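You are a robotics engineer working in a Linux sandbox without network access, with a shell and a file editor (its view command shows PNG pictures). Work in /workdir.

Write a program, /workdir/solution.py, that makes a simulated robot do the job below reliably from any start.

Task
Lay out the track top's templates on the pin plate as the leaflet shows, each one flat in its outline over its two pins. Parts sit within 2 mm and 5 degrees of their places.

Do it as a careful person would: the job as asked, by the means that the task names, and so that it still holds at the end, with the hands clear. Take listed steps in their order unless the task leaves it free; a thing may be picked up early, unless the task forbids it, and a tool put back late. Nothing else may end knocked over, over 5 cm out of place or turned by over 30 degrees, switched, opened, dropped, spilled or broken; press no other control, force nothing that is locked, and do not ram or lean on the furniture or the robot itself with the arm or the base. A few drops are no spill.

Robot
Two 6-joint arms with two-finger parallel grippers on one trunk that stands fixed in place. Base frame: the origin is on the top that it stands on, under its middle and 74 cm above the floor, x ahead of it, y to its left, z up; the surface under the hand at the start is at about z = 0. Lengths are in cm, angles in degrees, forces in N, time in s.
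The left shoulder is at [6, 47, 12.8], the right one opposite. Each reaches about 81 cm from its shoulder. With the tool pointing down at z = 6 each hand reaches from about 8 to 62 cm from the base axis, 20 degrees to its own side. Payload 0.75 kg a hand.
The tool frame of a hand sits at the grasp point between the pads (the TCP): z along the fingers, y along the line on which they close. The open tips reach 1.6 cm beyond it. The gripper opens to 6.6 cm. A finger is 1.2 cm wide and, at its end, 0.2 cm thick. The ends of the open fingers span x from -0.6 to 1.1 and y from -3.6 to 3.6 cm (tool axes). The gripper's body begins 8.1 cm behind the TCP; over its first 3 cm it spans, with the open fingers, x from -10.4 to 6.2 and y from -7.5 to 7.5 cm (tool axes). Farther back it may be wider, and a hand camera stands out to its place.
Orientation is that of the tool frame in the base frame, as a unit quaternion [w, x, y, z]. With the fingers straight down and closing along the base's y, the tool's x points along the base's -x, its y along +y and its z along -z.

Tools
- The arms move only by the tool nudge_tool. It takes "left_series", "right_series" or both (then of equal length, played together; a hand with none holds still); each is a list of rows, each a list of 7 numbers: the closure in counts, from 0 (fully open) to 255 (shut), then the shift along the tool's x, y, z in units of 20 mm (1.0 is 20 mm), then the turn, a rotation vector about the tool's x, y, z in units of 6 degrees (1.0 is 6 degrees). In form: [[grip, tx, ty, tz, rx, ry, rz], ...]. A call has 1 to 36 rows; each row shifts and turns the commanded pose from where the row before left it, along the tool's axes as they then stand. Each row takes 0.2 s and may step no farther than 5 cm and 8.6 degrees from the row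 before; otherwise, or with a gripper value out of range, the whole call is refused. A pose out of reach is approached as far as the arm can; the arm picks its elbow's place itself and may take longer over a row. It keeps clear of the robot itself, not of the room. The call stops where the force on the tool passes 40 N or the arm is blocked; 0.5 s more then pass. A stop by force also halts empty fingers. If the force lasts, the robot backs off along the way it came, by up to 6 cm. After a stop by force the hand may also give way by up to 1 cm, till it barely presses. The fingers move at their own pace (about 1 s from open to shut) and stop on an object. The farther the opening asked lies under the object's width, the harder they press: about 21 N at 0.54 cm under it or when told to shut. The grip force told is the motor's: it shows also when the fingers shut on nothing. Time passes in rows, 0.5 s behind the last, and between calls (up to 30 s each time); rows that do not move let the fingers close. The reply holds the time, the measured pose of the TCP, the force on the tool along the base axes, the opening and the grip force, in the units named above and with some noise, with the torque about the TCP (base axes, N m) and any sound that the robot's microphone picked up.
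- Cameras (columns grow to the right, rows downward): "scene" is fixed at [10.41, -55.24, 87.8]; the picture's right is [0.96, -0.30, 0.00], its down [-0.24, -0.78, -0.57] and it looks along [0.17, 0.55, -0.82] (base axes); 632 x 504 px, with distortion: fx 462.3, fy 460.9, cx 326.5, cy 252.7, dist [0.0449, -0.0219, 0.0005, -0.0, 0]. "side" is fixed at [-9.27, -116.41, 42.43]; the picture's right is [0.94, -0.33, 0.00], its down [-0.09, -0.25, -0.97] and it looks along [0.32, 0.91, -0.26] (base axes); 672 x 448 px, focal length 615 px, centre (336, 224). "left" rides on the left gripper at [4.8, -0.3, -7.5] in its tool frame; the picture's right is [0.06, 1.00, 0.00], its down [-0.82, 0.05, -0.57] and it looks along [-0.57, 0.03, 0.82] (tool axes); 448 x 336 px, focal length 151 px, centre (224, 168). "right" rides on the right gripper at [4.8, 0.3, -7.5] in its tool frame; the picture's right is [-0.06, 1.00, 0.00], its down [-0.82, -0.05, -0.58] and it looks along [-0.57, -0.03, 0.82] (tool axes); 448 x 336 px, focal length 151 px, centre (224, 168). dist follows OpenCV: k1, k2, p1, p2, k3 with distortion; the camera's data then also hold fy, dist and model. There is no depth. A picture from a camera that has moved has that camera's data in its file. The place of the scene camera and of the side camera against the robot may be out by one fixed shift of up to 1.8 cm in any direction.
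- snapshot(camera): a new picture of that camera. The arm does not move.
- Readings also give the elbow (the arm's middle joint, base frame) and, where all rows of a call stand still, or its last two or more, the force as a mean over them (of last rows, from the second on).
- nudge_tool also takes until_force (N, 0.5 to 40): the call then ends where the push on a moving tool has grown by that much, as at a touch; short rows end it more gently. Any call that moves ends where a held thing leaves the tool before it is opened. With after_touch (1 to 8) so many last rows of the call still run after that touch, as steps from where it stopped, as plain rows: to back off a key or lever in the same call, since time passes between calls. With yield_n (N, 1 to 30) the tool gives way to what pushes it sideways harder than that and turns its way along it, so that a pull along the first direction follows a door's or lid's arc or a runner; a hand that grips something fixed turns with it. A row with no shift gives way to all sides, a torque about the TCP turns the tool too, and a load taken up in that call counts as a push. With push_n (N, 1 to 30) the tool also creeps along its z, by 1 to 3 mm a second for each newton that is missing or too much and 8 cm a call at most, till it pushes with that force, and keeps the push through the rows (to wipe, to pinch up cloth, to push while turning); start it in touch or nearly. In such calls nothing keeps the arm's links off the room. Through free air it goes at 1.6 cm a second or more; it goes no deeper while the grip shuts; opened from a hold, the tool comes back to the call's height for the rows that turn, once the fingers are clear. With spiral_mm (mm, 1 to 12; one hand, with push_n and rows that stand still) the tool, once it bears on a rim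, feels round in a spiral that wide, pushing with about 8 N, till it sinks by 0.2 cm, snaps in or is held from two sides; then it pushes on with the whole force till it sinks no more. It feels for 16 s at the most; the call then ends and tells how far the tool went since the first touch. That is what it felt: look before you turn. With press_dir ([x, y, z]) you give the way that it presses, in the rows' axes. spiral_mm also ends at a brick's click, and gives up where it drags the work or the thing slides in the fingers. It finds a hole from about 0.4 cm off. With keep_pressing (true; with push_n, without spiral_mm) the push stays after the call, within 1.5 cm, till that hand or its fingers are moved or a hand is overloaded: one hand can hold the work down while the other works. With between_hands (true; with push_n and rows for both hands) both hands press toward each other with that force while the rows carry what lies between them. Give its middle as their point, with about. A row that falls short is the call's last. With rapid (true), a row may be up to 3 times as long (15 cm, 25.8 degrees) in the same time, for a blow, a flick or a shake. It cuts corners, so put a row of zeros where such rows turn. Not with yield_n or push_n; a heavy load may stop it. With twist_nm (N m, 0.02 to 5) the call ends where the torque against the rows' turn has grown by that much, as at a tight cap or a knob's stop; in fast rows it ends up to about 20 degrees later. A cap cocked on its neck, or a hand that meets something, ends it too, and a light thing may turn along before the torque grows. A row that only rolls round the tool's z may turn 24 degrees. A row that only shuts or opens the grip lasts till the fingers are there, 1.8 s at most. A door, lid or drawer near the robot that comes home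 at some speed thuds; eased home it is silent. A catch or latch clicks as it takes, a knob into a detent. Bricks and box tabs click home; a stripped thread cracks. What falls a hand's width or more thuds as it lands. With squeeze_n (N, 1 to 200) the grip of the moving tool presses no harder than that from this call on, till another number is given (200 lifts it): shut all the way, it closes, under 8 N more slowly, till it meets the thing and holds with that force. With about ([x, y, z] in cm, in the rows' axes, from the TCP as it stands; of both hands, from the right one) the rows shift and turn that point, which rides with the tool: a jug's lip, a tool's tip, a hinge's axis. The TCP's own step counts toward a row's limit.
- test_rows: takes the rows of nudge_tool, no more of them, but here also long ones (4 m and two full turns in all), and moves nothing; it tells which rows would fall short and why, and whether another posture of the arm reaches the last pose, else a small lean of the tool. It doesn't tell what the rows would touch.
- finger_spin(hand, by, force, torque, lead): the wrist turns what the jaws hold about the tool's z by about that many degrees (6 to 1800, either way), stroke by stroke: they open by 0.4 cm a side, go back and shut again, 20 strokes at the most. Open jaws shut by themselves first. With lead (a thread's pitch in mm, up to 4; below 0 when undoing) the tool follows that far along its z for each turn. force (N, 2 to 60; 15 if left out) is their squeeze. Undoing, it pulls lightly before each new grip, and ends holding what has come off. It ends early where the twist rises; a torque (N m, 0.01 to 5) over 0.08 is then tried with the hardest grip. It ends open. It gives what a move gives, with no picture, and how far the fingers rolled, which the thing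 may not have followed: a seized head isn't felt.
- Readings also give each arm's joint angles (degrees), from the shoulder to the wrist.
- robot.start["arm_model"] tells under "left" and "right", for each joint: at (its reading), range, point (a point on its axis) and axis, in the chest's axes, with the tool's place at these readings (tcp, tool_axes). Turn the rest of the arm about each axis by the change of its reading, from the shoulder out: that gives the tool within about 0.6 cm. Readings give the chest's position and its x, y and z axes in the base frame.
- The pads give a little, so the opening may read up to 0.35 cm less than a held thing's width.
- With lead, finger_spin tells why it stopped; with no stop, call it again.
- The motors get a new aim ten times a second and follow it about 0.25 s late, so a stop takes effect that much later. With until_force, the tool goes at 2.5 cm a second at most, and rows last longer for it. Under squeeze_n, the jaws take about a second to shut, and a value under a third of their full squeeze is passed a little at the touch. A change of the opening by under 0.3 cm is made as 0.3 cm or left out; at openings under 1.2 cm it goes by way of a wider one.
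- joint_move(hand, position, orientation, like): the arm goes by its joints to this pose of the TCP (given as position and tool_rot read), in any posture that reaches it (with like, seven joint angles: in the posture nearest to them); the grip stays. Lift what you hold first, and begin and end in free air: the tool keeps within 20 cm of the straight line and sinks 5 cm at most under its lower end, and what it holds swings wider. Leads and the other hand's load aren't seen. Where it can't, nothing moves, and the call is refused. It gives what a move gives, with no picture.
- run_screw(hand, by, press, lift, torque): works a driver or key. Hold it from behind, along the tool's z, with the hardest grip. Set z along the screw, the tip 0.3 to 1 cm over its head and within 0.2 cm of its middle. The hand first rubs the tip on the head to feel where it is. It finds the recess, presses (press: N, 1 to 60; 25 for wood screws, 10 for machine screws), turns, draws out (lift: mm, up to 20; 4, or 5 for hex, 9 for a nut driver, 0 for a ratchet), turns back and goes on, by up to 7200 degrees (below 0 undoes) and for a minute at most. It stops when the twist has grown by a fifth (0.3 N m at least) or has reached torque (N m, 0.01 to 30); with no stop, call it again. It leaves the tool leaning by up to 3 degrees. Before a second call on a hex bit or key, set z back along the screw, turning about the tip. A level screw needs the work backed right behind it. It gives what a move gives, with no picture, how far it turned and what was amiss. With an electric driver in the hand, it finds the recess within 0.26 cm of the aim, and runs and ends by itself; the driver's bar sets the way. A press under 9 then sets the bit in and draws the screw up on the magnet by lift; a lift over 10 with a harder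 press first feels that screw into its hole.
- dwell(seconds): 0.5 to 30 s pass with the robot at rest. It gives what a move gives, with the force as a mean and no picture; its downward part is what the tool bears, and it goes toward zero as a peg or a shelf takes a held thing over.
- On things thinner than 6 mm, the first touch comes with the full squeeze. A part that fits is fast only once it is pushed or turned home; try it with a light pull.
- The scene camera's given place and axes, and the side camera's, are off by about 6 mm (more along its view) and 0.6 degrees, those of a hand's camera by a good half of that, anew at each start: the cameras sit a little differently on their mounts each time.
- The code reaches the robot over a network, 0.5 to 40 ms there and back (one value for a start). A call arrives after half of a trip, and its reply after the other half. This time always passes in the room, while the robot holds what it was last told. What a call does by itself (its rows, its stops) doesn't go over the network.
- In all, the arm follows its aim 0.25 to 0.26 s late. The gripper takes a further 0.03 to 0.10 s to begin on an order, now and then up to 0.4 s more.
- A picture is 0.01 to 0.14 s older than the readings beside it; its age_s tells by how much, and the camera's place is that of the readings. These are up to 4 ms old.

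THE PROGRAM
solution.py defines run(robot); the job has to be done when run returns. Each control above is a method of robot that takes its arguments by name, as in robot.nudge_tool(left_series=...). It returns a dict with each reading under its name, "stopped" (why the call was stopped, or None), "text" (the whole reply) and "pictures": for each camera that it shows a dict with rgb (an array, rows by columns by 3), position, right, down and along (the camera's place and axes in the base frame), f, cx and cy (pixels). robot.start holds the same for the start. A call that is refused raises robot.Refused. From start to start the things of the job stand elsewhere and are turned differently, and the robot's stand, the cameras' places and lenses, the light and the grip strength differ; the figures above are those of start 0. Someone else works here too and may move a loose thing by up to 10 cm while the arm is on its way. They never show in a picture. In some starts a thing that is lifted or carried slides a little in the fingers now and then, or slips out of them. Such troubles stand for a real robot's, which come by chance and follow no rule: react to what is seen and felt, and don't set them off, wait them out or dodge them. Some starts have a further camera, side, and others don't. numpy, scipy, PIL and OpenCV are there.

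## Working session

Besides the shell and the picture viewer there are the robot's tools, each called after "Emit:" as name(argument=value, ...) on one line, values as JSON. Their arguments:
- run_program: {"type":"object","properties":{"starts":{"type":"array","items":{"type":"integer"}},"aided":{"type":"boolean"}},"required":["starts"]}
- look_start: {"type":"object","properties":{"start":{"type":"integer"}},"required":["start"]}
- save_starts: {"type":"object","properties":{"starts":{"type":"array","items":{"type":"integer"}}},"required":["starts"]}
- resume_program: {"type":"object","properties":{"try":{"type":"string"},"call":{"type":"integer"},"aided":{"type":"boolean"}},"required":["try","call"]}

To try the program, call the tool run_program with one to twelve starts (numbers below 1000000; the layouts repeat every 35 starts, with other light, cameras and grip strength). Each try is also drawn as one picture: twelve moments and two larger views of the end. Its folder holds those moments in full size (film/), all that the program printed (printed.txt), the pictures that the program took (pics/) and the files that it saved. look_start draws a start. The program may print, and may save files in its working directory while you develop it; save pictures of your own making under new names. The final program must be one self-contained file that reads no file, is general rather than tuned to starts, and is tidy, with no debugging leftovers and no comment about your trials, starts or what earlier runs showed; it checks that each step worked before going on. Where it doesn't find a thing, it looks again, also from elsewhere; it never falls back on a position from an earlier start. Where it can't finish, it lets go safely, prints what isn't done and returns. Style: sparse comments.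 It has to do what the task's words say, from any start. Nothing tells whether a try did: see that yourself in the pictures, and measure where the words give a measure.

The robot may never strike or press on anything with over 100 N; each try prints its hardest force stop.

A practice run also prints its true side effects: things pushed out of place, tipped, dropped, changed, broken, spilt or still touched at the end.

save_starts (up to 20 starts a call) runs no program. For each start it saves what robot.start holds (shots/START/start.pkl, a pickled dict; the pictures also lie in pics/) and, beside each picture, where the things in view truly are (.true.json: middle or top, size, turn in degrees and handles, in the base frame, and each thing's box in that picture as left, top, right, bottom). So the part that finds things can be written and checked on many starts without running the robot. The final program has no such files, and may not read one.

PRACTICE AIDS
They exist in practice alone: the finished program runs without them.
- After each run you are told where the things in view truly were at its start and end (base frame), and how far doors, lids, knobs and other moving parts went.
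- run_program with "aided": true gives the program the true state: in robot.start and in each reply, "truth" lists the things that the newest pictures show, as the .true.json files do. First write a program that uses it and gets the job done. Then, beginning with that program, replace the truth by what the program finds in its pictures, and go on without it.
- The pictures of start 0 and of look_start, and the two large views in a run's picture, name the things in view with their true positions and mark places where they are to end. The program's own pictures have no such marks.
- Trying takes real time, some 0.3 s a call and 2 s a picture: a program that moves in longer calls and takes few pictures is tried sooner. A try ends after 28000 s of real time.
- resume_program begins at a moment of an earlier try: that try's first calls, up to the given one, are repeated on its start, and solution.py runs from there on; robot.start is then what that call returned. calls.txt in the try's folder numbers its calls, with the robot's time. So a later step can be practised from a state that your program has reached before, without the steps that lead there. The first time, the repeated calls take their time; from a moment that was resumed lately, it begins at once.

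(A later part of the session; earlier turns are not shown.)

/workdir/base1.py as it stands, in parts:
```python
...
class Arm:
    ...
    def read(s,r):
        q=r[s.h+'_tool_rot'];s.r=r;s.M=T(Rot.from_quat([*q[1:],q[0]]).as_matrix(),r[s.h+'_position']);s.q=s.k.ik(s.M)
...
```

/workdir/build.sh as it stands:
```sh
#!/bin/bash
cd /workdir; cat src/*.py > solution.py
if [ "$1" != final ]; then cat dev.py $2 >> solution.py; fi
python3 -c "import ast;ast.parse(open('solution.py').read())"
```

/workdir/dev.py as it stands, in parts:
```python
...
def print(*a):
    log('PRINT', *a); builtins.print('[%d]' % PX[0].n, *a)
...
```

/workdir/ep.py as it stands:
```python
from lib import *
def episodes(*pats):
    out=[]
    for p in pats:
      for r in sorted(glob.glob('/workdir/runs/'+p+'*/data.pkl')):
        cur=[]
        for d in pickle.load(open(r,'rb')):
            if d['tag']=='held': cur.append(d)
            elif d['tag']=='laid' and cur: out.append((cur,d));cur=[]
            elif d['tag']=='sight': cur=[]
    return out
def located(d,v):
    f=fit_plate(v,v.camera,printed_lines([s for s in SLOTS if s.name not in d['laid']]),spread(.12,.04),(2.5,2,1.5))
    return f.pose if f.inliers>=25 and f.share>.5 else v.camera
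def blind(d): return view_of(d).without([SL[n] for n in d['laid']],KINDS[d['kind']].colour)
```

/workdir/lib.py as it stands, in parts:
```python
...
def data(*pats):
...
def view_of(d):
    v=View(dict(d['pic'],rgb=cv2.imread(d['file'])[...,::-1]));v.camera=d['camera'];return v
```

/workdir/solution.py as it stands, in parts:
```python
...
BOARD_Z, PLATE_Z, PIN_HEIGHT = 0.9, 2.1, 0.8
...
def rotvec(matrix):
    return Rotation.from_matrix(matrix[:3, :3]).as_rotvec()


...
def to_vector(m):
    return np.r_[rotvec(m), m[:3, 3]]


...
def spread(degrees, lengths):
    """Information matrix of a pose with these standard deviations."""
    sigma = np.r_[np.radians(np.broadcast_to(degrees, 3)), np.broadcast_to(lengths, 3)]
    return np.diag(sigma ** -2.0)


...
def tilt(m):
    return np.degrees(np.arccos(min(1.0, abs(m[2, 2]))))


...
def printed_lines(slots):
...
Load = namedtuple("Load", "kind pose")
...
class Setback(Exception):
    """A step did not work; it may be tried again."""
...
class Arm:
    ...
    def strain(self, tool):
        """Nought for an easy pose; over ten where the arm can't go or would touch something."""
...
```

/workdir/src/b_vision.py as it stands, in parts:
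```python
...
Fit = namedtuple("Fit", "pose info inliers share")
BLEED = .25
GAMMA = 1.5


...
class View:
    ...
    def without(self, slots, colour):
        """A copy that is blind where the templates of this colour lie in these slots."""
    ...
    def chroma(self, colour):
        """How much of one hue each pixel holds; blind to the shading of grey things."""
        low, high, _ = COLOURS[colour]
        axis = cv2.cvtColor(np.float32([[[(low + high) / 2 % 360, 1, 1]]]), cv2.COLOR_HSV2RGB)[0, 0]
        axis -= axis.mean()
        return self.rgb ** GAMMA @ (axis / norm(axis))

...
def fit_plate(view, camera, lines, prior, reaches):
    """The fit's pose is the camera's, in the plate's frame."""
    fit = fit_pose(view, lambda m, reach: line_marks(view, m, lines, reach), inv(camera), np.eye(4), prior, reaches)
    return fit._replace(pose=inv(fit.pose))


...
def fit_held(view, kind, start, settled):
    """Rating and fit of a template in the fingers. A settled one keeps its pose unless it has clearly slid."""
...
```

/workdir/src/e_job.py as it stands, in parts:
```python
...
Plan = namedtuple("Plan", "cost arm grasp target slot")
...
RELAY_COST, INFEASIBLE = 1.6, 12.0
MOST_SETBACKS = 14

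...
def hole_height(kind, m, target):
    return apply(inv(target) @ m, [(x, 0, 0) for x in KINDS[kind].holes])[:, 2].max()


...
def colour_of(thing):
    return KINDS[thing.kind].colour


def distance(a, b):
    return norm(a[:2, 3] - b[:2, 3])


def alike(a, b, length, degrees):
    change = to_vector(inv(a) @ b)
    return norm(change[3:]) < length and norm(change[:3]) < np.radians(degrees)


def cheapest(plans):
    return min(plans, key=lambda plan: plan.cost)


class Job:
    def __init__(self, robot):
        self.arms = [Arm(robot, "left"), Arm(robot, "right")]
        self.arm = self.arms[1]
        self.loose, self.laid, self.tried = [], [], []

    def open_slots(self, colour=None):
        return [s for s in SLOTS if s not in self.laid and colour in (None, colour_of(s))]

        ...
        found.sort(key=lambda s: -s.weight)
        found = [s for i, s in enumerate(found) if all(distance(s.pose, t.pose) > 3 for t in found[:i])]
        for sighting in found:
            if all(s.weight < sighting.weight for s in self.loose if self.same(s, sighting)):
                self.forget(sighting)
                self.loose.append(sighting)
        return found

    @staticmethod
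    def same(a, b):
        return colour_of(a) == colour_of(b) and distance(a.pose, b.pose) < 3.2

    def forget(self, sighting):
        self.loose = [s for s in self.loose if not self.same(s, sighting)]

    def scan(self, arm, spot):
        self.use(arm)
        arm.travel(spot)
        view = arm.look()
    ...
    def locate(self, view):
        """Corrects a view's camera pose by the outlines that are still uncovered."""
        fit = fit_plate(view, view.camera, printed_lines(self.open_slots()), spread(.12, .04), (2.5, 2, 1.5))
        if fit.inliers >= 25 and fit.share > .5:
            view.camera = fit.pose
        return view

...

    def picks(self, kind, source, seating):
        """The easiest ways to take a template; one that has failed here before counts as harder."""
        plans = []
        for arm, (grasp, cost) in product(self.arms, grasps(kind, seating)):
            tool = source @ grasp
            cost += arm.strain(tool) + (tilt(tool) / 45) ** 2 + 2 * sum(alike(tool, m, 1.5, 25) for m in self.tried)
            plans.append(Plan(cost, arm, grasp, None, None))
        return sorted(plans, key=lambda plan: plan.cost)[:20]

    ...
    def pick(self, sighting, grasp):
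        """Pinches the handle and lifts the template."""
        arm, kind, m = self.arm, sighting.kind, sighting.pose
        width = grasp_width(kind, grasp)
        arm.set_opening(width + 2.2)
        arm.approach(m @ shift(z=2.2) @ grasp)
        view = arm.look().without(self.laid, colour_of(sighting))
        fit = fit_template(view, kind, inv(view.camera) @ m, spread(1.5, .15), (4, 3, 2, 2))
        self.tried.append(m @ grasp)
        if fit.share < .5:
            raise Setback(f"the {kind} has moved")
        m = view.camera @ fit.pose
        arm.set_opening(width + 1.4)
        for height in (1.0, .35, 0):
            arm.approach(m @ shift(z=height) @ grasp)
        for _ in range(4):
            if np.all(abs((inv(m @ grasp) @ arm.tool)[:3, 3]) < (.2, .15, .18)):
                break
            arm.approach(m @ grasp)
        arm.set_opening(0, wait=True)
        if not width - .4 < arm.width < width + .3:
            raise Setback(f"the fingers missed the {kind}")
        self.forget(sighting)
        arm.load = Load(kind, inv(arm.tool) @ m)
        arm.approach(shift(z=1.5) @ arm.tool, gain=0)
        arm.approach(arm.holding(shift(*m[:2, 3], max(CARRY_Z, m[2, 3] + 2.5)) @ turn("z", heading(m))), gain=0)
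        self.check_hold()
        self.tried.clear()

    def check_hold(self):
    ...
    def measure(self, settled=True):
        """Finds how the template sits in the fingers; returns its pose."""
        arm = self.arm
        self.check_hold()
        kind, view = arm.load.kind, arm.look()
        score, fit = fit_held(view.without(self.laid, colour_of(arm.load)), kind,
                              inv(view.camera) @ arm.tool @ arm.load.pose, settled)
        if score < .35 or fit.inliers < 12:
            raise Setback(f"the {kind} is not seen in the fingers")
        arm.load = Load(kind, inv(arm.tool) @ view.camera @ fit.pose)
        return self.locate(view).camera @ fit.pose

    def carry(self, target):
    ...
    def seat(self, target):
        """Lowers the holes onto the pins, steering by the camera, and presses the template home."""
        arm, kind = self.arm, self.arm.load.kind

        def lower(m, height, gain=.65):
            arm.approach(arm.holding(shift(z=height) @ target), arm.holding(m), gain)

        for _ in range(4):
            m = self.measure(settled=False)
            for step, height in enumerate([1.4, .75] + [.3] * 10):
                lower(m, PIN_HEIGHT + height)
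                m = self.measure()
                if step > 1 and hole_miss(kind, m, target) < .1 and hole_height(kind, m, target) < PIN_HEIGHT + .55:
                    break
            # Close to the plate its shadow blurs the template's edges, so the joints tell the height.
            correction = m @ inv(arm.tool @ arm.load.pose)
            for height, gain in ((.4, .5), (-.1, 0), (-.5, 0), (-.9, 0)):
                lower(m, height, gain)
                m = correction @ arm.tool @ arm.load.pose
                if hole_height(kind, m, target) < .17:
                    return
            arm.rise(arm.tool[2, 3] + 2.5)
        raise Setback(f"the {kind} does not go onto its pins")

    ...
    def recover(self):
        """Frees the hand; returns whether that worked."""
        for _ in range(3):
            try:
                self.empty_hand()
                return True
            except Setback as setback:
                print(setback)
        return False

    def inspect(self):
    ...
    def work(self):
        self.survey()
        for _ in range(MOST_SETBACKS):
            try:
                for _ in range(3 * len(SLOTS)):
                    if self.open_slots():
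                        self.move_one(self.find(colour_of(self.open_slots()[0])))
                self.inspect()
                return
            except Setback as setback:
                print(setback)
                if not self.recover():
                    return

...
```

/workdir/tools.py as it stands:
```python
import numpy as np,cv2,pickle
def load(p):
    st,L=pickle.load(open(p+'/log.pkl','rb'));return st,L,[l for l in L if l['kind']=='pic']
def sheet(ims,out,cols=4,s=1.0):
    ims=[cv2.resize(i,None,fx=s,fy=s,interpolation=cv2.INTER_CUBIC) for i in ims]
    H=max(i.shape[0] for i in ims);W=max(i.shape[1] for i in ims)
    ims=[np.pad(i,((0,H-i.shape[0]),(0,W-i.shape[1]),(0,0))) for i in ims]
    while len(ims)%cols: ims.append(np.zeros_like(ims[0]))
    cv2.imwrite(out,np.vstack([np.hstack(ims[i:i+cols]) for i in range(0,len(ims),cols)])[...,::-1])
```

```bash
cd /workdir && cat dev.py rep.py lib.py see.py; ls; ls runs
```

```text
# ======== development hooks
import pickle, time, traceback
np.set_printoptions(precision=2, suppress=True, linewidth=200)
REC = []
def strip(r):
    r = dict(r); r['pictures'] = {c: {k: v for k, v in p.items() if k != 'rgb'} for c, p in (r.get('pictures') or {}).items()}
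    if not r.get('stopped'): r['text'] = ''
    return r
class Proxy:
    def __init__(s, robot):
        s.robot = robot; s.start = robot.start; s.Refused = robot.Refused; s.t = 0; s.n = 0; s.truth = None
        REC.append(('start', None, strip(robot.start)))
    def __getattr__(s, name):
        def call(**k):
            try: r = getattr(s.robot, name)(**k)
            except s.robot.Refused as e:
                REC.append((name, k, str(e))); print('REFUSED', name, e); raise
            s.n += 1; s.t = r.get('t', s.t)
            REC.append((name, k, strip(r)))
            if r.get('stopped'): log('STOPPED', r['stopped'])
            return r
        return call
PX = [None]
import io, builtins
LOG = io.StringIO()
def log(*a): builtins.print('[%d %.0fs]' % (PX[0].n, PX[0].t), *a, file=LOG)
def print(*a):
    log('PRINT', *a); builtins.print('[%d]' % PX[0].n, *a)
def brief(m): return '%s yaw %.1f tilt %.1f' % (m[:3, 3], heading(m), tilt(m))
def wrap(cls, name, after=None, before=None):
    f = getattr(cls, name)
    def g(s, *a, **k):
        if before: before(s, *a, **k)
        r = f(s, *a, **k)
        if after: after(r, s, *a, **k)
        return r
    setattr(cls, name, g)
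wrap(Arm, 'learn', before=lambda s, v, f: log('learn', s.side, f.inliers, '%.2f' % f.share, (f.pose - v.camera)[:3, 3]))
wrap(Job, 'survey', after=lambda r, s: [log('loose', x.kind, brief(x.pose), '%.0f' % x.weight) for x in s.loose] + [log('leaflet', s.arm.leaflet[[0, -1]])])
JOB = [None]
wrap(Job, '__init__', after=lambda r, s, *a: JOB.__setitem__(0, s))
DATA = []
def note(tag, view, **k):
    i = max(i for i, r in enumerate(REC) if r[0] == 'snapshot'); r = REC[i][2]
    DATA.append(dict(tag=tag, pic=next(iter(r['pictures'].values())), truth=r.get('truth'), call=i, shot=sum(x[0] == 'snapshot' for x in REC), camera=view.camera.copy(), laid=[s.name for s in JOB[0].laid], **k))
wrap(Job, 'plan', after=lambda p, s, x: log('plan', x.kind, brief(x.pose), '%.0f' % x.weight, '-> %.2f' % p.cost, p.arm.side, 'gyaw %.0f lean %.0f' % (heading(p.grasp @ DOWN), np.degrees(np.arcsin(p.grasp[2, 0]))), p.slot.name if p.slot else 'REST ' + brief(p.target)))
wrap(Job, 'pick', after=lambda r, s, x, g: log('picked width %.2f' % s.arm.width, to_vector(g @ s.arm.load.pose)[3:]))
wrap(Job, 'sight', after=lambda r, s, v, c: note('sight', v, colour=c, found=[tuple(x) for x in r]))
TG = [None]
wrap(Job, 'seat', before=lambda s, t: TG.__setitem__(0, t), after=lambda r, s, t: (TG.__setitem__(0, None), log('seated', to_vector(inv(t) @ s.arm.tool @ s.arm.load.pose)[3:], 'F', REC[-1][2].get(s.arm.side + '_force'))))
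LAST = {}
_fh = fit_held
def fit_held(view, kind, start, *a):
    LAST['held'] = _fh(view, kind, start, *a); note('held', view, kind=kind, start=start, args=a); return LAST['held']
def _meas(r, s, *a, **k):
    arm = s.arm; kind, held = LAST['load']; e = to_vector(inv(held) @ arm.load.pose); score, f = LAST['held']
    slid = 'slid %.2f %.1f fit %d %.2f %.2f' % (norm(e[3:]), np.degrees(norm(e[:3])), f.inliers, f.share, score) + (' %s %s' % (e[3:], np.degrees(e[:3]).round(1)) if norm(e[3:]) > .25 else '')
    if TG[0] is not None:
        d = to_vector(inv(TG[0]) @ r); g = (inv(TG[0]) @ arm.goal @ held)[2, 3]
        log('  aim %.1f' % g, 'at', d[3:], np.degrees(d[:3]).round(1), 'miss %.2f' % hole_miss(kind, r, TG[0]), slid)
    else: log('  meas', slid)
wrap(Job, 'measure', after=_meas, before=lambda s, *a, **k: LAST.__setitem__('load', s.arm.load))
wrap(Job, 'recover', before=lambda s: (TG.__setitem__(0, None), log('RECOVER', s.arm.side, s.arm.width, brief(s.arm.tool))))
_ft = fit_template
FITS = []
def fit_template(view, kind, *a, **k):
    f = _ft(view, kind, *a, **k); FITS[:] = FITS[-1:] + [(view, kind, f)]; return f
def _laid(r, s, v, slot):
    f = FITS[0][2]; d = to_vector(inv(slot_pose(slot)) @ v.camera @ f.pose); note('laid', v, slot=slot.name)
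    log('is_laid', slot.name, r, d[3:], np.degrees(d[:3]).round(1), '%d %.2f' % f[2:], 'r %.2f %.2f' % tuple(rating(*x) for x in FITS))
wrap(Job, 'is_laid', after=_laid)
_run = run
def run(robot):
    PX[0] = Proxy(robot)
    try: _run(PX[0])
    except Exception as e: log(traceback.format_exc()); print('CRASH', repr(e)[:200])
    finally:
        pickle.dump(REC, open('rec.pkl', 'wb')); pickle.dump(DATA, open('notes.pkl', 'wb')); open('log.txt', 'w').write(LOG.getvalue())
import sys,glob,re,os
for r in sorted(glob.glob('runs/'+sys.argv[1]+'*')):
    L=open(r+'/log.txt').read().split('\n');print('==',r[5:],'loose',sum('loose' in l for l in L),[l.split('leaflet')[1] for l in L if '] leaflet' in l],'relays',sum('picked' in l for l in L)-sum('seated' in l for l in L),'aims',sum(' aim ' in l for l in L))
    prev=None;ins=False
    for l in L:
        m=re.search(r'slid (\S+) (\S+) fit \d+ \S+ (\S+)',l)
        if m and (float(m[1])>.35 or float(m[2])>3 or float(m[3])<.5): print('   ',re.sub(r'at \[.*miss','miss',l)[:150])
        m=re.search(r'plan ([a-z ]+)\[([^\]]+)\].*-> (\S+)',l)
        if m:
            p=[float(x) for x in m[2].split()]
            if prev and prev[0]==m[1] and 1.5<((p[0]-prev[1][0])**2+(p[1]-prev[1][1])**2)**.5<12: print('    MOVED',l[:80],prev[1])
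            if float(m[3])>6: print('    HARD',l[:130])
            prev=(m[1],p)
        if 'picked' in l: prev=None;n=0
        if 'aim 3.7' in l or 'aim 2.2' in l and 0: pass
        if ' aim 2.2' in l:
            n+=1
            if n>1: print('    RETRY',l[:100])
        if 'PRINT' in l or 'REFUSED' in l or 'DROP' in l: print('   ',l[:170])
        if 'is_laid' in l and 'False' in l and '-v' in sys.argv: print('   ',l[:130])
import glob
for f in sorted(glob.glob('/workdir/src/[a-e]_*.py')): exec(compile(open(f).read(),f,'exec'))
import pickle,time
from tools import *
np.set_printoptions(precision=2,suppress=True,linewidth=200)
def draw(view,kind,m,s=4,pad=25,box=None):
    im=np.clip(view.rgb*170,0,255).astype(np.uint8)
    o=view.project(apply(m,at_height(KINDS[kind].outline,THICK)))
    lo=np.clip(o.min(0)-pad,0,view.size-20).astype(int);hi=np.clip(o.max(0)+pad,lo+10,view.size).astype(int)
    im=cv2.resize(im[lo[1]:hi[1],lo[0]:hi[0]],None,fx=s,fy=s,interpolation=cv2.INTER_CUBIC)
    f=lambda p:np.int32(((p-lo+.5)*s-.5)*16)
    cv2.polylines(im,[f(o)],True,(255,255,255),1,cv2.LINE_AA,4)
    c=view.project(apply(m,handle_corners(kind)))
    for idx in([0,2,6,4],[1,3,7,5]): cv2.polylines(im,[f(c[idx])],True,(0,255,255),1,cv2.LINE_AA,4)
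    pts,pix,n,sg,_=template_marks(view,m,kind,2)
    for p in pix: cv2.circle(im,tuple(f(p).tolist()),20,(255,0,255) if KINDS[kind].colour not in('red','pink','purple') else (0,255,0),-1,cv2.LINE_AA,4)
    return im
SL={s.name:s for s in SLOTS}
def data(*pats):
    import os
    from see import picmap
    out=[]
    for p in pats:
        for r in sorted(glob.glob('/workdir/runs/'+p+'*')):
            if os.path.exists(r+'/data.pkl'): out+=pickle.load(open(r+'/data.pkl','rb'))
            elif os.path.exists(r+'/notes.pkl'):
                f=list(picmap(r).values());out+=[dict(d,run=r,file=f[d['shot']-1]) for d in pickle.load(open(r+'/notes.pkl','rb'))]
    return out
def view_of(d):
    v=View(dict(d['pic'],rgb=cv2.imread(d['file'])[...,::-1]));v.camera=d['camera'];return v
import sys,glob,cv2,numpy as np
from tools import sheet
def picmap(run):
    f=[x for x in sorted(glob.glob(run+'/pics/*.png'),key=lambda x:int(x.split('/')[-1].split('_')[0])) if not x.split('/')[-1].startswith('000_')]
    calls=[int(l.split()[0]) for l in open(run+'/calls.txt') if 'snapshot' in l]
    return dict(zip(calls,f))
if __name__=='__main__':
    run=glob.glob('runs/'+sys.argv[1]+'*')[0];m=picmap(run);s=float(sys.argv[2])
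    ims=[]
    for c in sys.argv[3:]:
        c=min(m,key=lambda k:abs(k-int(c)))
        im=cv2.imread(m[c])[...,::-1].copy();cv2.putText(im,str(c),(4,16),0,.5,(255,0,255));ims.append(im)
    sheet(ims,'v/a.png',min(len(ims),max(1,int(1800/448/s))),s)
ba.py
base0.py
base1.py
build.sh
c18.pkl
chk.py
col.py
dev.py
ep.py
geo.py
kin.py
kin2.py
lib.py
model.py
mosaic.py
ortho0.py
pics
pins.py
reg.pkl
reg.py
reg.txt
reg2.pkl
rep.py
replay.py
runs
see.py
shots
solution.py
src
src_010
start0
t1.py
t10.py
t11.py
t12.py
t13.py
t14.py
t15.py
t16.py
t17.py
t18.py
t2.py
t2.txt
t3.py
t4.py
t5.py
t6.py
t7.py
t8.py
t9.py
tf.pkl
tools.py
trk.py
tv.pkl
up.py
v
003_start0
004_start0
004_start5
004_start9
005_start0
005_start3
006_start0
006_start3
007_start1
007_start2
007_start7
008_start0
009_start0
009_start1
009_start2
009_start3
010_start11
010_start13
010_start18
010_start32
010_start33
010_start4
010_start5
010_start6
011_start48
011_start50
011_start51
011_start64
011_start67
011_start68
```

View /workdir/start0/pics/000_scene.png

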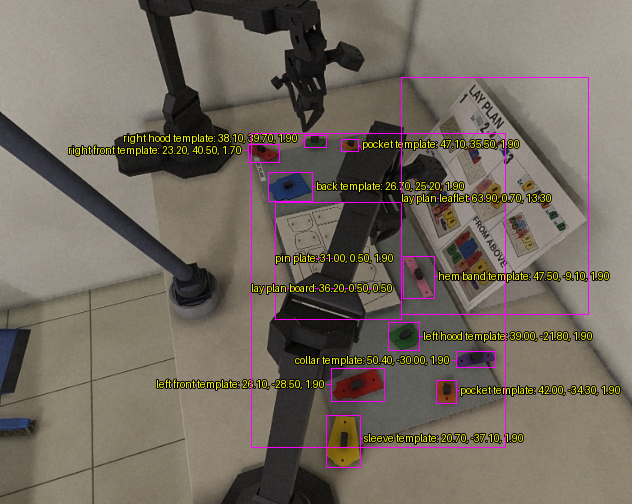

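```bash
cd /workdir && python3 rep.py 011 && ls runs/011_start67 runs/011_start67/film && cat t18.py
```

```text
== 011_start48 loose 11 [' [-1.  1.]'] relays 2 aims 59
    [84 112s]   aim 3.7 miss 0.19 slid 0.62 0.3 fit 73 0.96 0.90 [ 0.03 -0.   -0.62] [0.  0.3 0.1]
    [218 259s] PRINT the left hood has moved
    MOVED [223 267s] plan left hood [-17.04   0.8   -0.11] yaw -86.3 tilt 0.3 80 -> 0.19 l [-14.34, -5.33, -0.14]
    [314 357s]   aim 3.7 miss 0.28 slid 0.39 0.2 fit 23 0.88 0.70 [-0.01  0.01 -0.39] [0.  0.1 0.2]
    RETRY [383 414s]   aim 2.2 at [0.1  0.03 2.2 ] [-0.2 -0.1  0.2] miss 0.11 slid 0.03 0.1 fit 47 0.89 0.72
    RETRY [395 421s]   aim 2.2 at [-0.01 -0.13  2.18] [ 0.   0.  -0.2] miss 0.14 slid 0.03 0.0 fit 46 0.92 0.7
== 011_start50 loose 11 [' [11.  13.5]'] relays 3 aims 63
    RETRY [196 218s]   aim 2.2 at [ 0.01 -0.    2.64] [-0.6  0.1 -0.1] miss 0.01 slid 0.01 0.0 fit 71 0.96 0.8
== 011_start51 loose 11 [' [-1.  1.]'] relays 3 aims 73
    RETRY [77 103s]   aim 2.2 at [-0.08  0.01  2.16] [0.2 0.1 0.1] miss 0.08 slid 0.03 0.1 fit 87 0.82 0.76
    [119 154s]   aim 3.7 miss 0.07 slid 0.28 4.3 fit 56 0.90 0.79 [ 0.09 -0.02 -0.27] [ 0.2 -4.3  0.1]
    MOVED [179 196s] plan sleeve [15.2  18.98  1.05] yaw -12.3 tilt 0.3 122 -> 1.00 left g [10.04, 22.23, 1.01]
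== 011_start64 loose 12 [' [-1.  1.]'] relays 2 aims 58
    [102 131s] PRINT the left front has moved
    MOVED [107 139s] plan left front [  0.1  -26.43   0.85] yaw -9.9 tilt 0.6 103 -> 1.73  [-3.46, -21.65, 0.87]
    [153 191s]   aim 2.9 miss 0.37 slid 0.15 5.3 fit 62 0.90 0.81
    RETRY [155 192s]   aim 2.2 at [-0.17  0.1   2.12] [ 0.3  0.2 -0.2] miss 0.20 slid 0.00 0.1 fit 62 0.93 0.8
    [236 273s]   aim 2.2 miss 0.10 slid 0.46 2.2 fit 51 0.96 0.86 [-0.01  0.03 -0.46] [-0.3  2.1 -0.1]
== 011_start67 loose 11 [' [-1.  1.]'] relays 16 aims 98
    RETRY [224 258s]   aim 2.2 at [-0.04 -0.03  2.53] [-0.4  0.   0. ] miss 0.05 slid 0.02 0.0 fit 48 0.96 0.8
    RETRY [242 267s]   aim 2.2 at [ 0.04 -0.09  2.33] [-0.3 -0.2  0.1] miss 0.10 slid 0.04 0.1 fit 48 0.94 0.8
    [350 388s]   aim 3.7 miss 0.19 slid 0.50 0.5 fit 29 0.88 0.62 [ 0.05  0.01 -0.5 ] [-0.3  0.1 -0.4]
    [354 390s]   aim 1.5 miss 0.11 slid 0.01 0.0 fit 13 0.59 0.42
    [356 391s] PRINT the pocket is not seen in the fingers
    [384 415s] PRINT the pocket is not seen in the fingers
    [412 440s] PRINT the pocket is not seen in the fingers
    [440 464s] PRINT the pocket is not seen in the fingers
    [468 488s] PRINT the pocket is not seen in the fingers
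    [498 514s]   aim 1.1 miss 0.11 slid 0.02 0.0 fit 13 0.62 0.48
    [500 515s] PRINT the pocket is not seen in the fingers
    [528 540s] PRINT the pocket is not seen in the fingers
    [556 564s]   aim 1.1 miss 0.14 slid 0.35 0.3 fit 12 0.60 0.46 [-0.08  0.02 -0.34] [-0.   0.1 -0.3]
    [560 566s] PRINT the pocket is not seen in the fingers
    [588 591s] PRINT the pocket is not seen in the fingers
    [616 616s] PRINT the pocket is not seen in the fingers
    [644 639s] PRINT the pocket is not seen in the fingers
    [672 663s] PRINT the pocket is not seen in the fingers
    [704 690s] PRINT the pocket is not seen in the fingers
    [730 715s] PRINT the pocket is not seen in the fingers
    [742 732s] PRINT Not laid: first pocket, hem band, collar
== 011_start68 loose 11 [' [-1.  1.]'] relays 2 aims 52
    [363 400s]   meas slid 0.46 3.0 fit 46 0.94 0.79 [-0.13  0.08  0.44] [-0.2  3.  -0.4]
runs/011_start67:
calls.txt
film
film.png
log.txt
notes.pkl
pics
printed.txt
rec.pkl
solution.py

runs/011_start67/film:
00_0s.png
01_22s.png
02_62s.png
03_89s.png
04_116s.png
05_180s.png
06_233s.png
07_325s.png
08_406s.png
09_501s.png
10_686s.png
11_732s.png
from ep import *
import collections,lib,sys
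C=[]
for r in sorted(glob.glob('runs/01[01]*')):
  D=[d for d in data(r[5:]) if d['run'].endswith(r[5:])];first=None
  for i,d in enumerate(D):
    if d['tag']!='held': first=None;continue
    if first is None: first=i
    if i-first not in(1,2): continue
    P=[t for t in d['truth'] if t['name']=='pin plate'];m=d['camera']@d['start']
    T=[t for t in d['truth'] if t['name']==d['kind']+' template']
    if not P or not T or not on_plate(m[:3,3]) or (d['run'].count('010_') and d['args'][0]==0): continue
    P=np.array(P[0]['centre'])*(1,1,0);t=min(T,key=lambda t:norm(np.array(t['centre'])-P-m[:3,3]))
    v=blind(d);v.camera=located(d,view_of(d));v.lines=v.pale=None
    k=d['kind'];O=np.array(KINDS[k].outline);c=np.r_[(O.min(0)+O.max(0))/2,1]
    out=[]
    for g,b in((1.5,.001),(1.5,.15),(1.5,.4),(1.2,.001),(1.2,.15),(1.2,.4),(1,.001),(1,.15),(1,.4)):
        lib.GAMMA=g;lib.BLEED=b
        f=fit_template(v,k,D[first]['start'],spread((.7,1.5,.8),(.2,.12,.3)),(5,4,3,2,1.5,1.5),True);m=v.camera@f.pose
        e=m[:3,:3].T@(apply(m,c)-np.array(t['centre'])+P);sg=np.sign((inv(m)@v.camera)[0,3])
        out.append((e[0]*sg,e[1],e[2],tilt(m)-t['tilt'],f.share))
    C.append((k,r,out))
pickle.dump(C,open('c18.pkl','wb'))
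for k in list(KINDS)+[None]:
    v=np.array([o for kk,r,o in C if k in(kk,None)])
    print('%-11s'%k,len(v),'z med',np.median(v[:,:,2],0),'z90',np.percentile(abs(v[:,:,2]),90,axis=0))
print('x90',np.percentile(abs(v[:,:,0]),90,axis=0),'y90',np.percentile(abs(v[:,:,1]),90,axis=0),'\nz98',np.percentile(abs(v[:,:,2]),98,axis=0),'share',v[:,:,4].mean(0))
```

```bash
cd /workdir && sed -n '/\[34[0-9] /,/\[36[0-9] /p' runs/011_start67/log.txt | cut -c1-200 | head -30; cat > t19.py <<'E'
from ep import *
D=[d for d in data('011_start67') if d['tag']=='held' and 345<d['call']<358]
ims=[]
for d in D:
    v=view_of(d)
    im=np.clip(v.rgb*170,0,255).astype(np.uint8)
    im2=im.copy();im2[v.dark>0]=(0,0,255);im2[v.masks['orange']>0]=(0,255,0)
    ims+= [im[130:330,130:330],im2[130:330,130:330]]
sheet(ims,'v/a.png',4,2)
print(len(D))
E
python3 t19.py; cat ep.py
```

```text
[346 378s] picked width 1.10 [0.13 0.11 0.14]
[347 378s]   meas slid 0.11 0.2 fit 34 0.89 0.71
[350 388s]   aim 3.7 at [0.02 0.18 3.05] [-0.3  0.4 -0.3] miss 0.19 slid 0.50 0.5 fit 29 0.88 0.62 [ 0.05  0.01 -0.5 ] [-0.3  0.1 -0.4]
[352 389s]   aim 2.2 at [-0.02  0.05  2.41] [-0.2 -0.1 -0.1] miss 0.06 slid 0.01 0.0 fit 27 0.84 0.62
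[354 390s]   aim 1.5 at [-0.03  0.1   1.34] [ 0.2  0.1 -0.1] miss 0.11 slid 0.01 0.0 fit 13 0.59 0.42
[356 391s] PRINT the pocket is not seen in the fingers
[356 391s] RECOVER left 1.1 [-3.61  1.99  5.78] yaw 0.6 tilt 0.5
[365 402s] plan pocket [-13.5   0.    0. ] yaw 90.0 tilt 0.0 inf -> 0.00 left gyaw 180 lean 0 first pocket
5
from lib import *
def episodes(*pats):
    out=[]
    for p in pats:
      for r in sorted(glob.glob('/workdir/runs/'+p+'*/data.pkl')):
        cur=[]
        for d in pickle.load(open(r,'rb')):
            if d['tag']=='held': cur.append(d)
            elif d['tag']=='laid' and cur: out.append((cur,d));cur=[]
            elif d['tag']=='sight': cur=[]
    return out
def located(d,v):
    f=fit_plate(v,v.camera,printed_lines([s for s in SLOTS if s.name not in d['laid']]),spread(.12,.04),(2.5,2,1.5))
    return f.pose if f.inliers>=25 and f.share>.5 else v.camera
def blind(d): return view_of(d).without([SL[n] for n in d['laid']],KINDS[d['kind']].colour)
```

View /workdir/v/a.png

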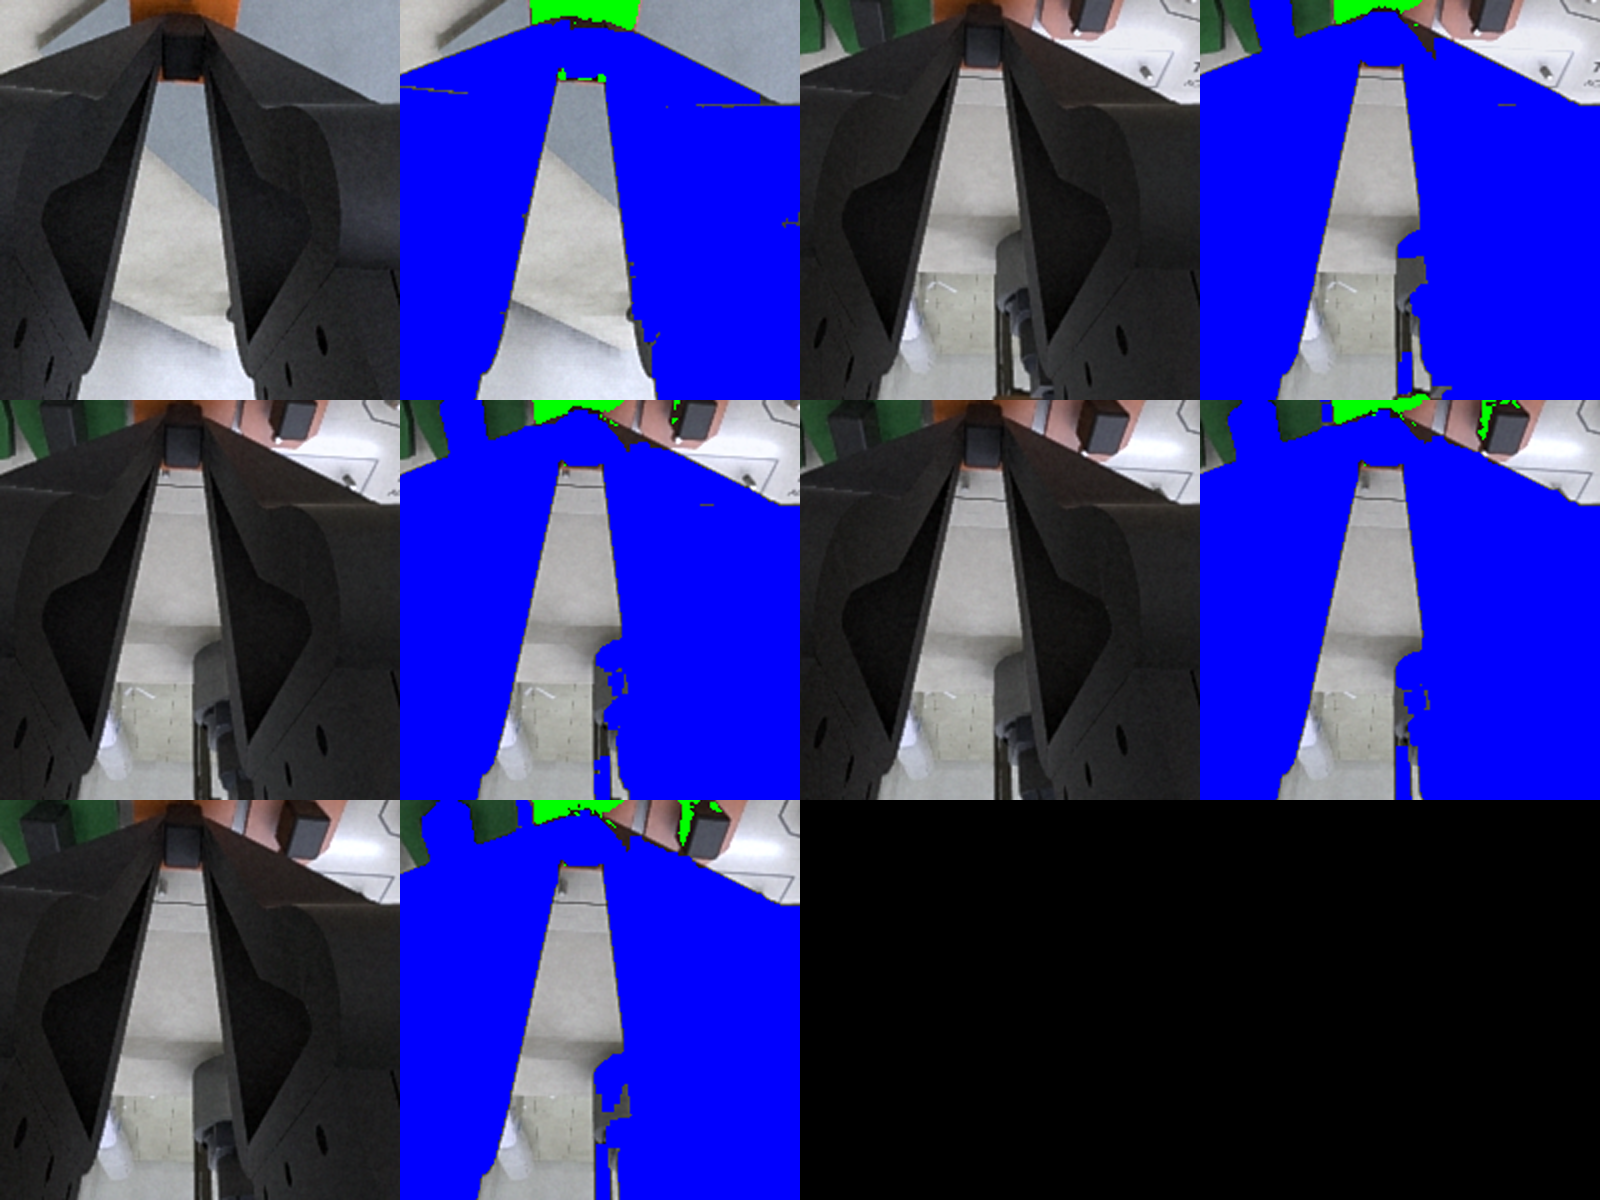

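```bash
cd /workdir && cp -r src src_011 && python3 - <<'E'
import re
def sub(f,a,b,n=1):
    s=open(f).read(); assert s.count(a)>=1,(f,a); open(f,'w').write(s.replace(a,b) if n==0 else s.replace(a,b,n))
V='src/b_vision.py';J='src/e_job.py'
sub(V,'BLEED = .25\nGAMMA = 1.5\n','BLEED = .35\n')
sub(V,'self.rgb ** GAMMA @','self.rgb @')
sub(J,'''        fit = fit_plate(view, view.camera, printed_lines(self.open_slots()), spread(.12, .04), (2.5, 2, 1.5))
        if fit.inliers >= 25 and fit.share > .5:
            view.camera = fit.pose
''','''        if self.open_slots():
            fit = fit_plate(view, view.camera, printed_lines(self.open_slots()), spread(.12, .04), (2.5, 2, 1.5))
            if fit.inliers >= 25 and fit.share > .5:
                view.camera = fit.pose
''')
sub(J,'''        score, fit = fit_held(view.without(self.laid, colour_of(arm.load)), kind,
                              inv(view.camera) @ arm.tool @ arm.load.pose, settled)
        if score < .35 or fit.inliers < 12:
            raise Setback(f"the {kind} is not seen in the fingers")
        arm.load = Load(kind, inv(arm.tool) @ view.camera @ fit.pose)
        return self.locate(view).camera @ fit.pose
''','''        held = inv(view.camera) @ arm.tool @ arm.load.pose
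        score, fit = fit_held(view.without(self.laid, colour_of(arm.load)), kind, held, settled)
        if score > .35 and fit.inliers >= 14:
            held = fit.pose
        elif not settled:
            raise Setback(f"the {kind} is not seen in the fingers")
        arm.load = Load(kind, inv(arm.tool) @ view.camera @ held)
        return self.locate(view).camera @ held
''')
sub(J,'[1.4, .75] + [.3] * 10','[1.4, .8] + [.4] * 10')
sub(J,'< PIN_HEIGHT + .55','< PIN_HEIGHT + .65')
sub(J,'''            for height, gain in ((.4, .5), (-.1, 0), (-.5, 0), (-.9, 0)):
                lower(m, height, gain)
                m = correction @ arm.tool @ arm.load.pose
                if hole_height(kind, m, target) < .17:
''','''            for height, gain, enough in ((.45, .5, .1), (-.1, 0, .17), (-.5, 0, .25), (-.9, 0, .4)):
                lower(m, height, gain)
                m = correction @ arm.tool @ arm.load.pose
                if hole_height(kind, m, target) < enough:
''')
sub(J,'''    def picks(self, kind, source, seating):
        """The easiest ways to take a template; one that has failed here before counts as harder."""
''','''    def effort(self, arm, tool):
        """A pose of the hand in which something has gone wrong before counts as harder."""
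        return arm.strain(tool) + 2 * sum(alike(tool, m, 1.5, 25) for m in self.mishaps)

    def picks(self, kind, source, seating):
        """The easiest ways to take a template."""
''')
sub(J,'''            cost += arm.strain(tool) + (tilt(tool) / 45) ** 2 + 2 * sum(alike(tool, m, 1.5, 25) for m in self.tried)
            plans.append(Plan(cost, arm, grasp, None, None))''','''            plans.append(Plan(cost + self.effort(arm, tool) + (tilt(tool) / 45) ** 2, arm, grasp, None, None))''')
sub(J,'''    @staticmethod
    def best_move(picks, goals):
        return cheapest(p._replace(cost=p.cost + p.arm.strain(goal @ p.grasp), target=goal)''','''    def best_move(self, picks, goals):
        return cheapest(p._replace(cost=p.cost + self.effort(p.arm, goal @ p.grasp), target=goal)''')
sub(J,'''    change = to_vector(inv(a) @ b)
    return norm(change[3:]) < length and norm(change[:3]) < np.radians(degrees)
''','''    return distance(a, b) < length and norm(rotvec(inv(a) @ b)) < np.radians(degrees)
''')
sub(J,'self.loose, self.laid, self.tried = ','self.loose, self.laid, self.mishaps = ')
sub(J,'        self.tried.append(m @ grasp)\n','')
sub(J,'        self.tried.clear()\n','')
sub(J,'''                print(setback)
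                if not self.recover():''','''                print(setback)
                self.mishaps.append(self.arm.tool)
                if not self.recover():''')
sub(J,'MOST_SETBACKS = 14','MOST_SETBACKS = 24')
E
./build.sh && grep -n tried solution.py; echo ok
```

```text
559:    """A step did not work; it may be tried again."""
ok
```

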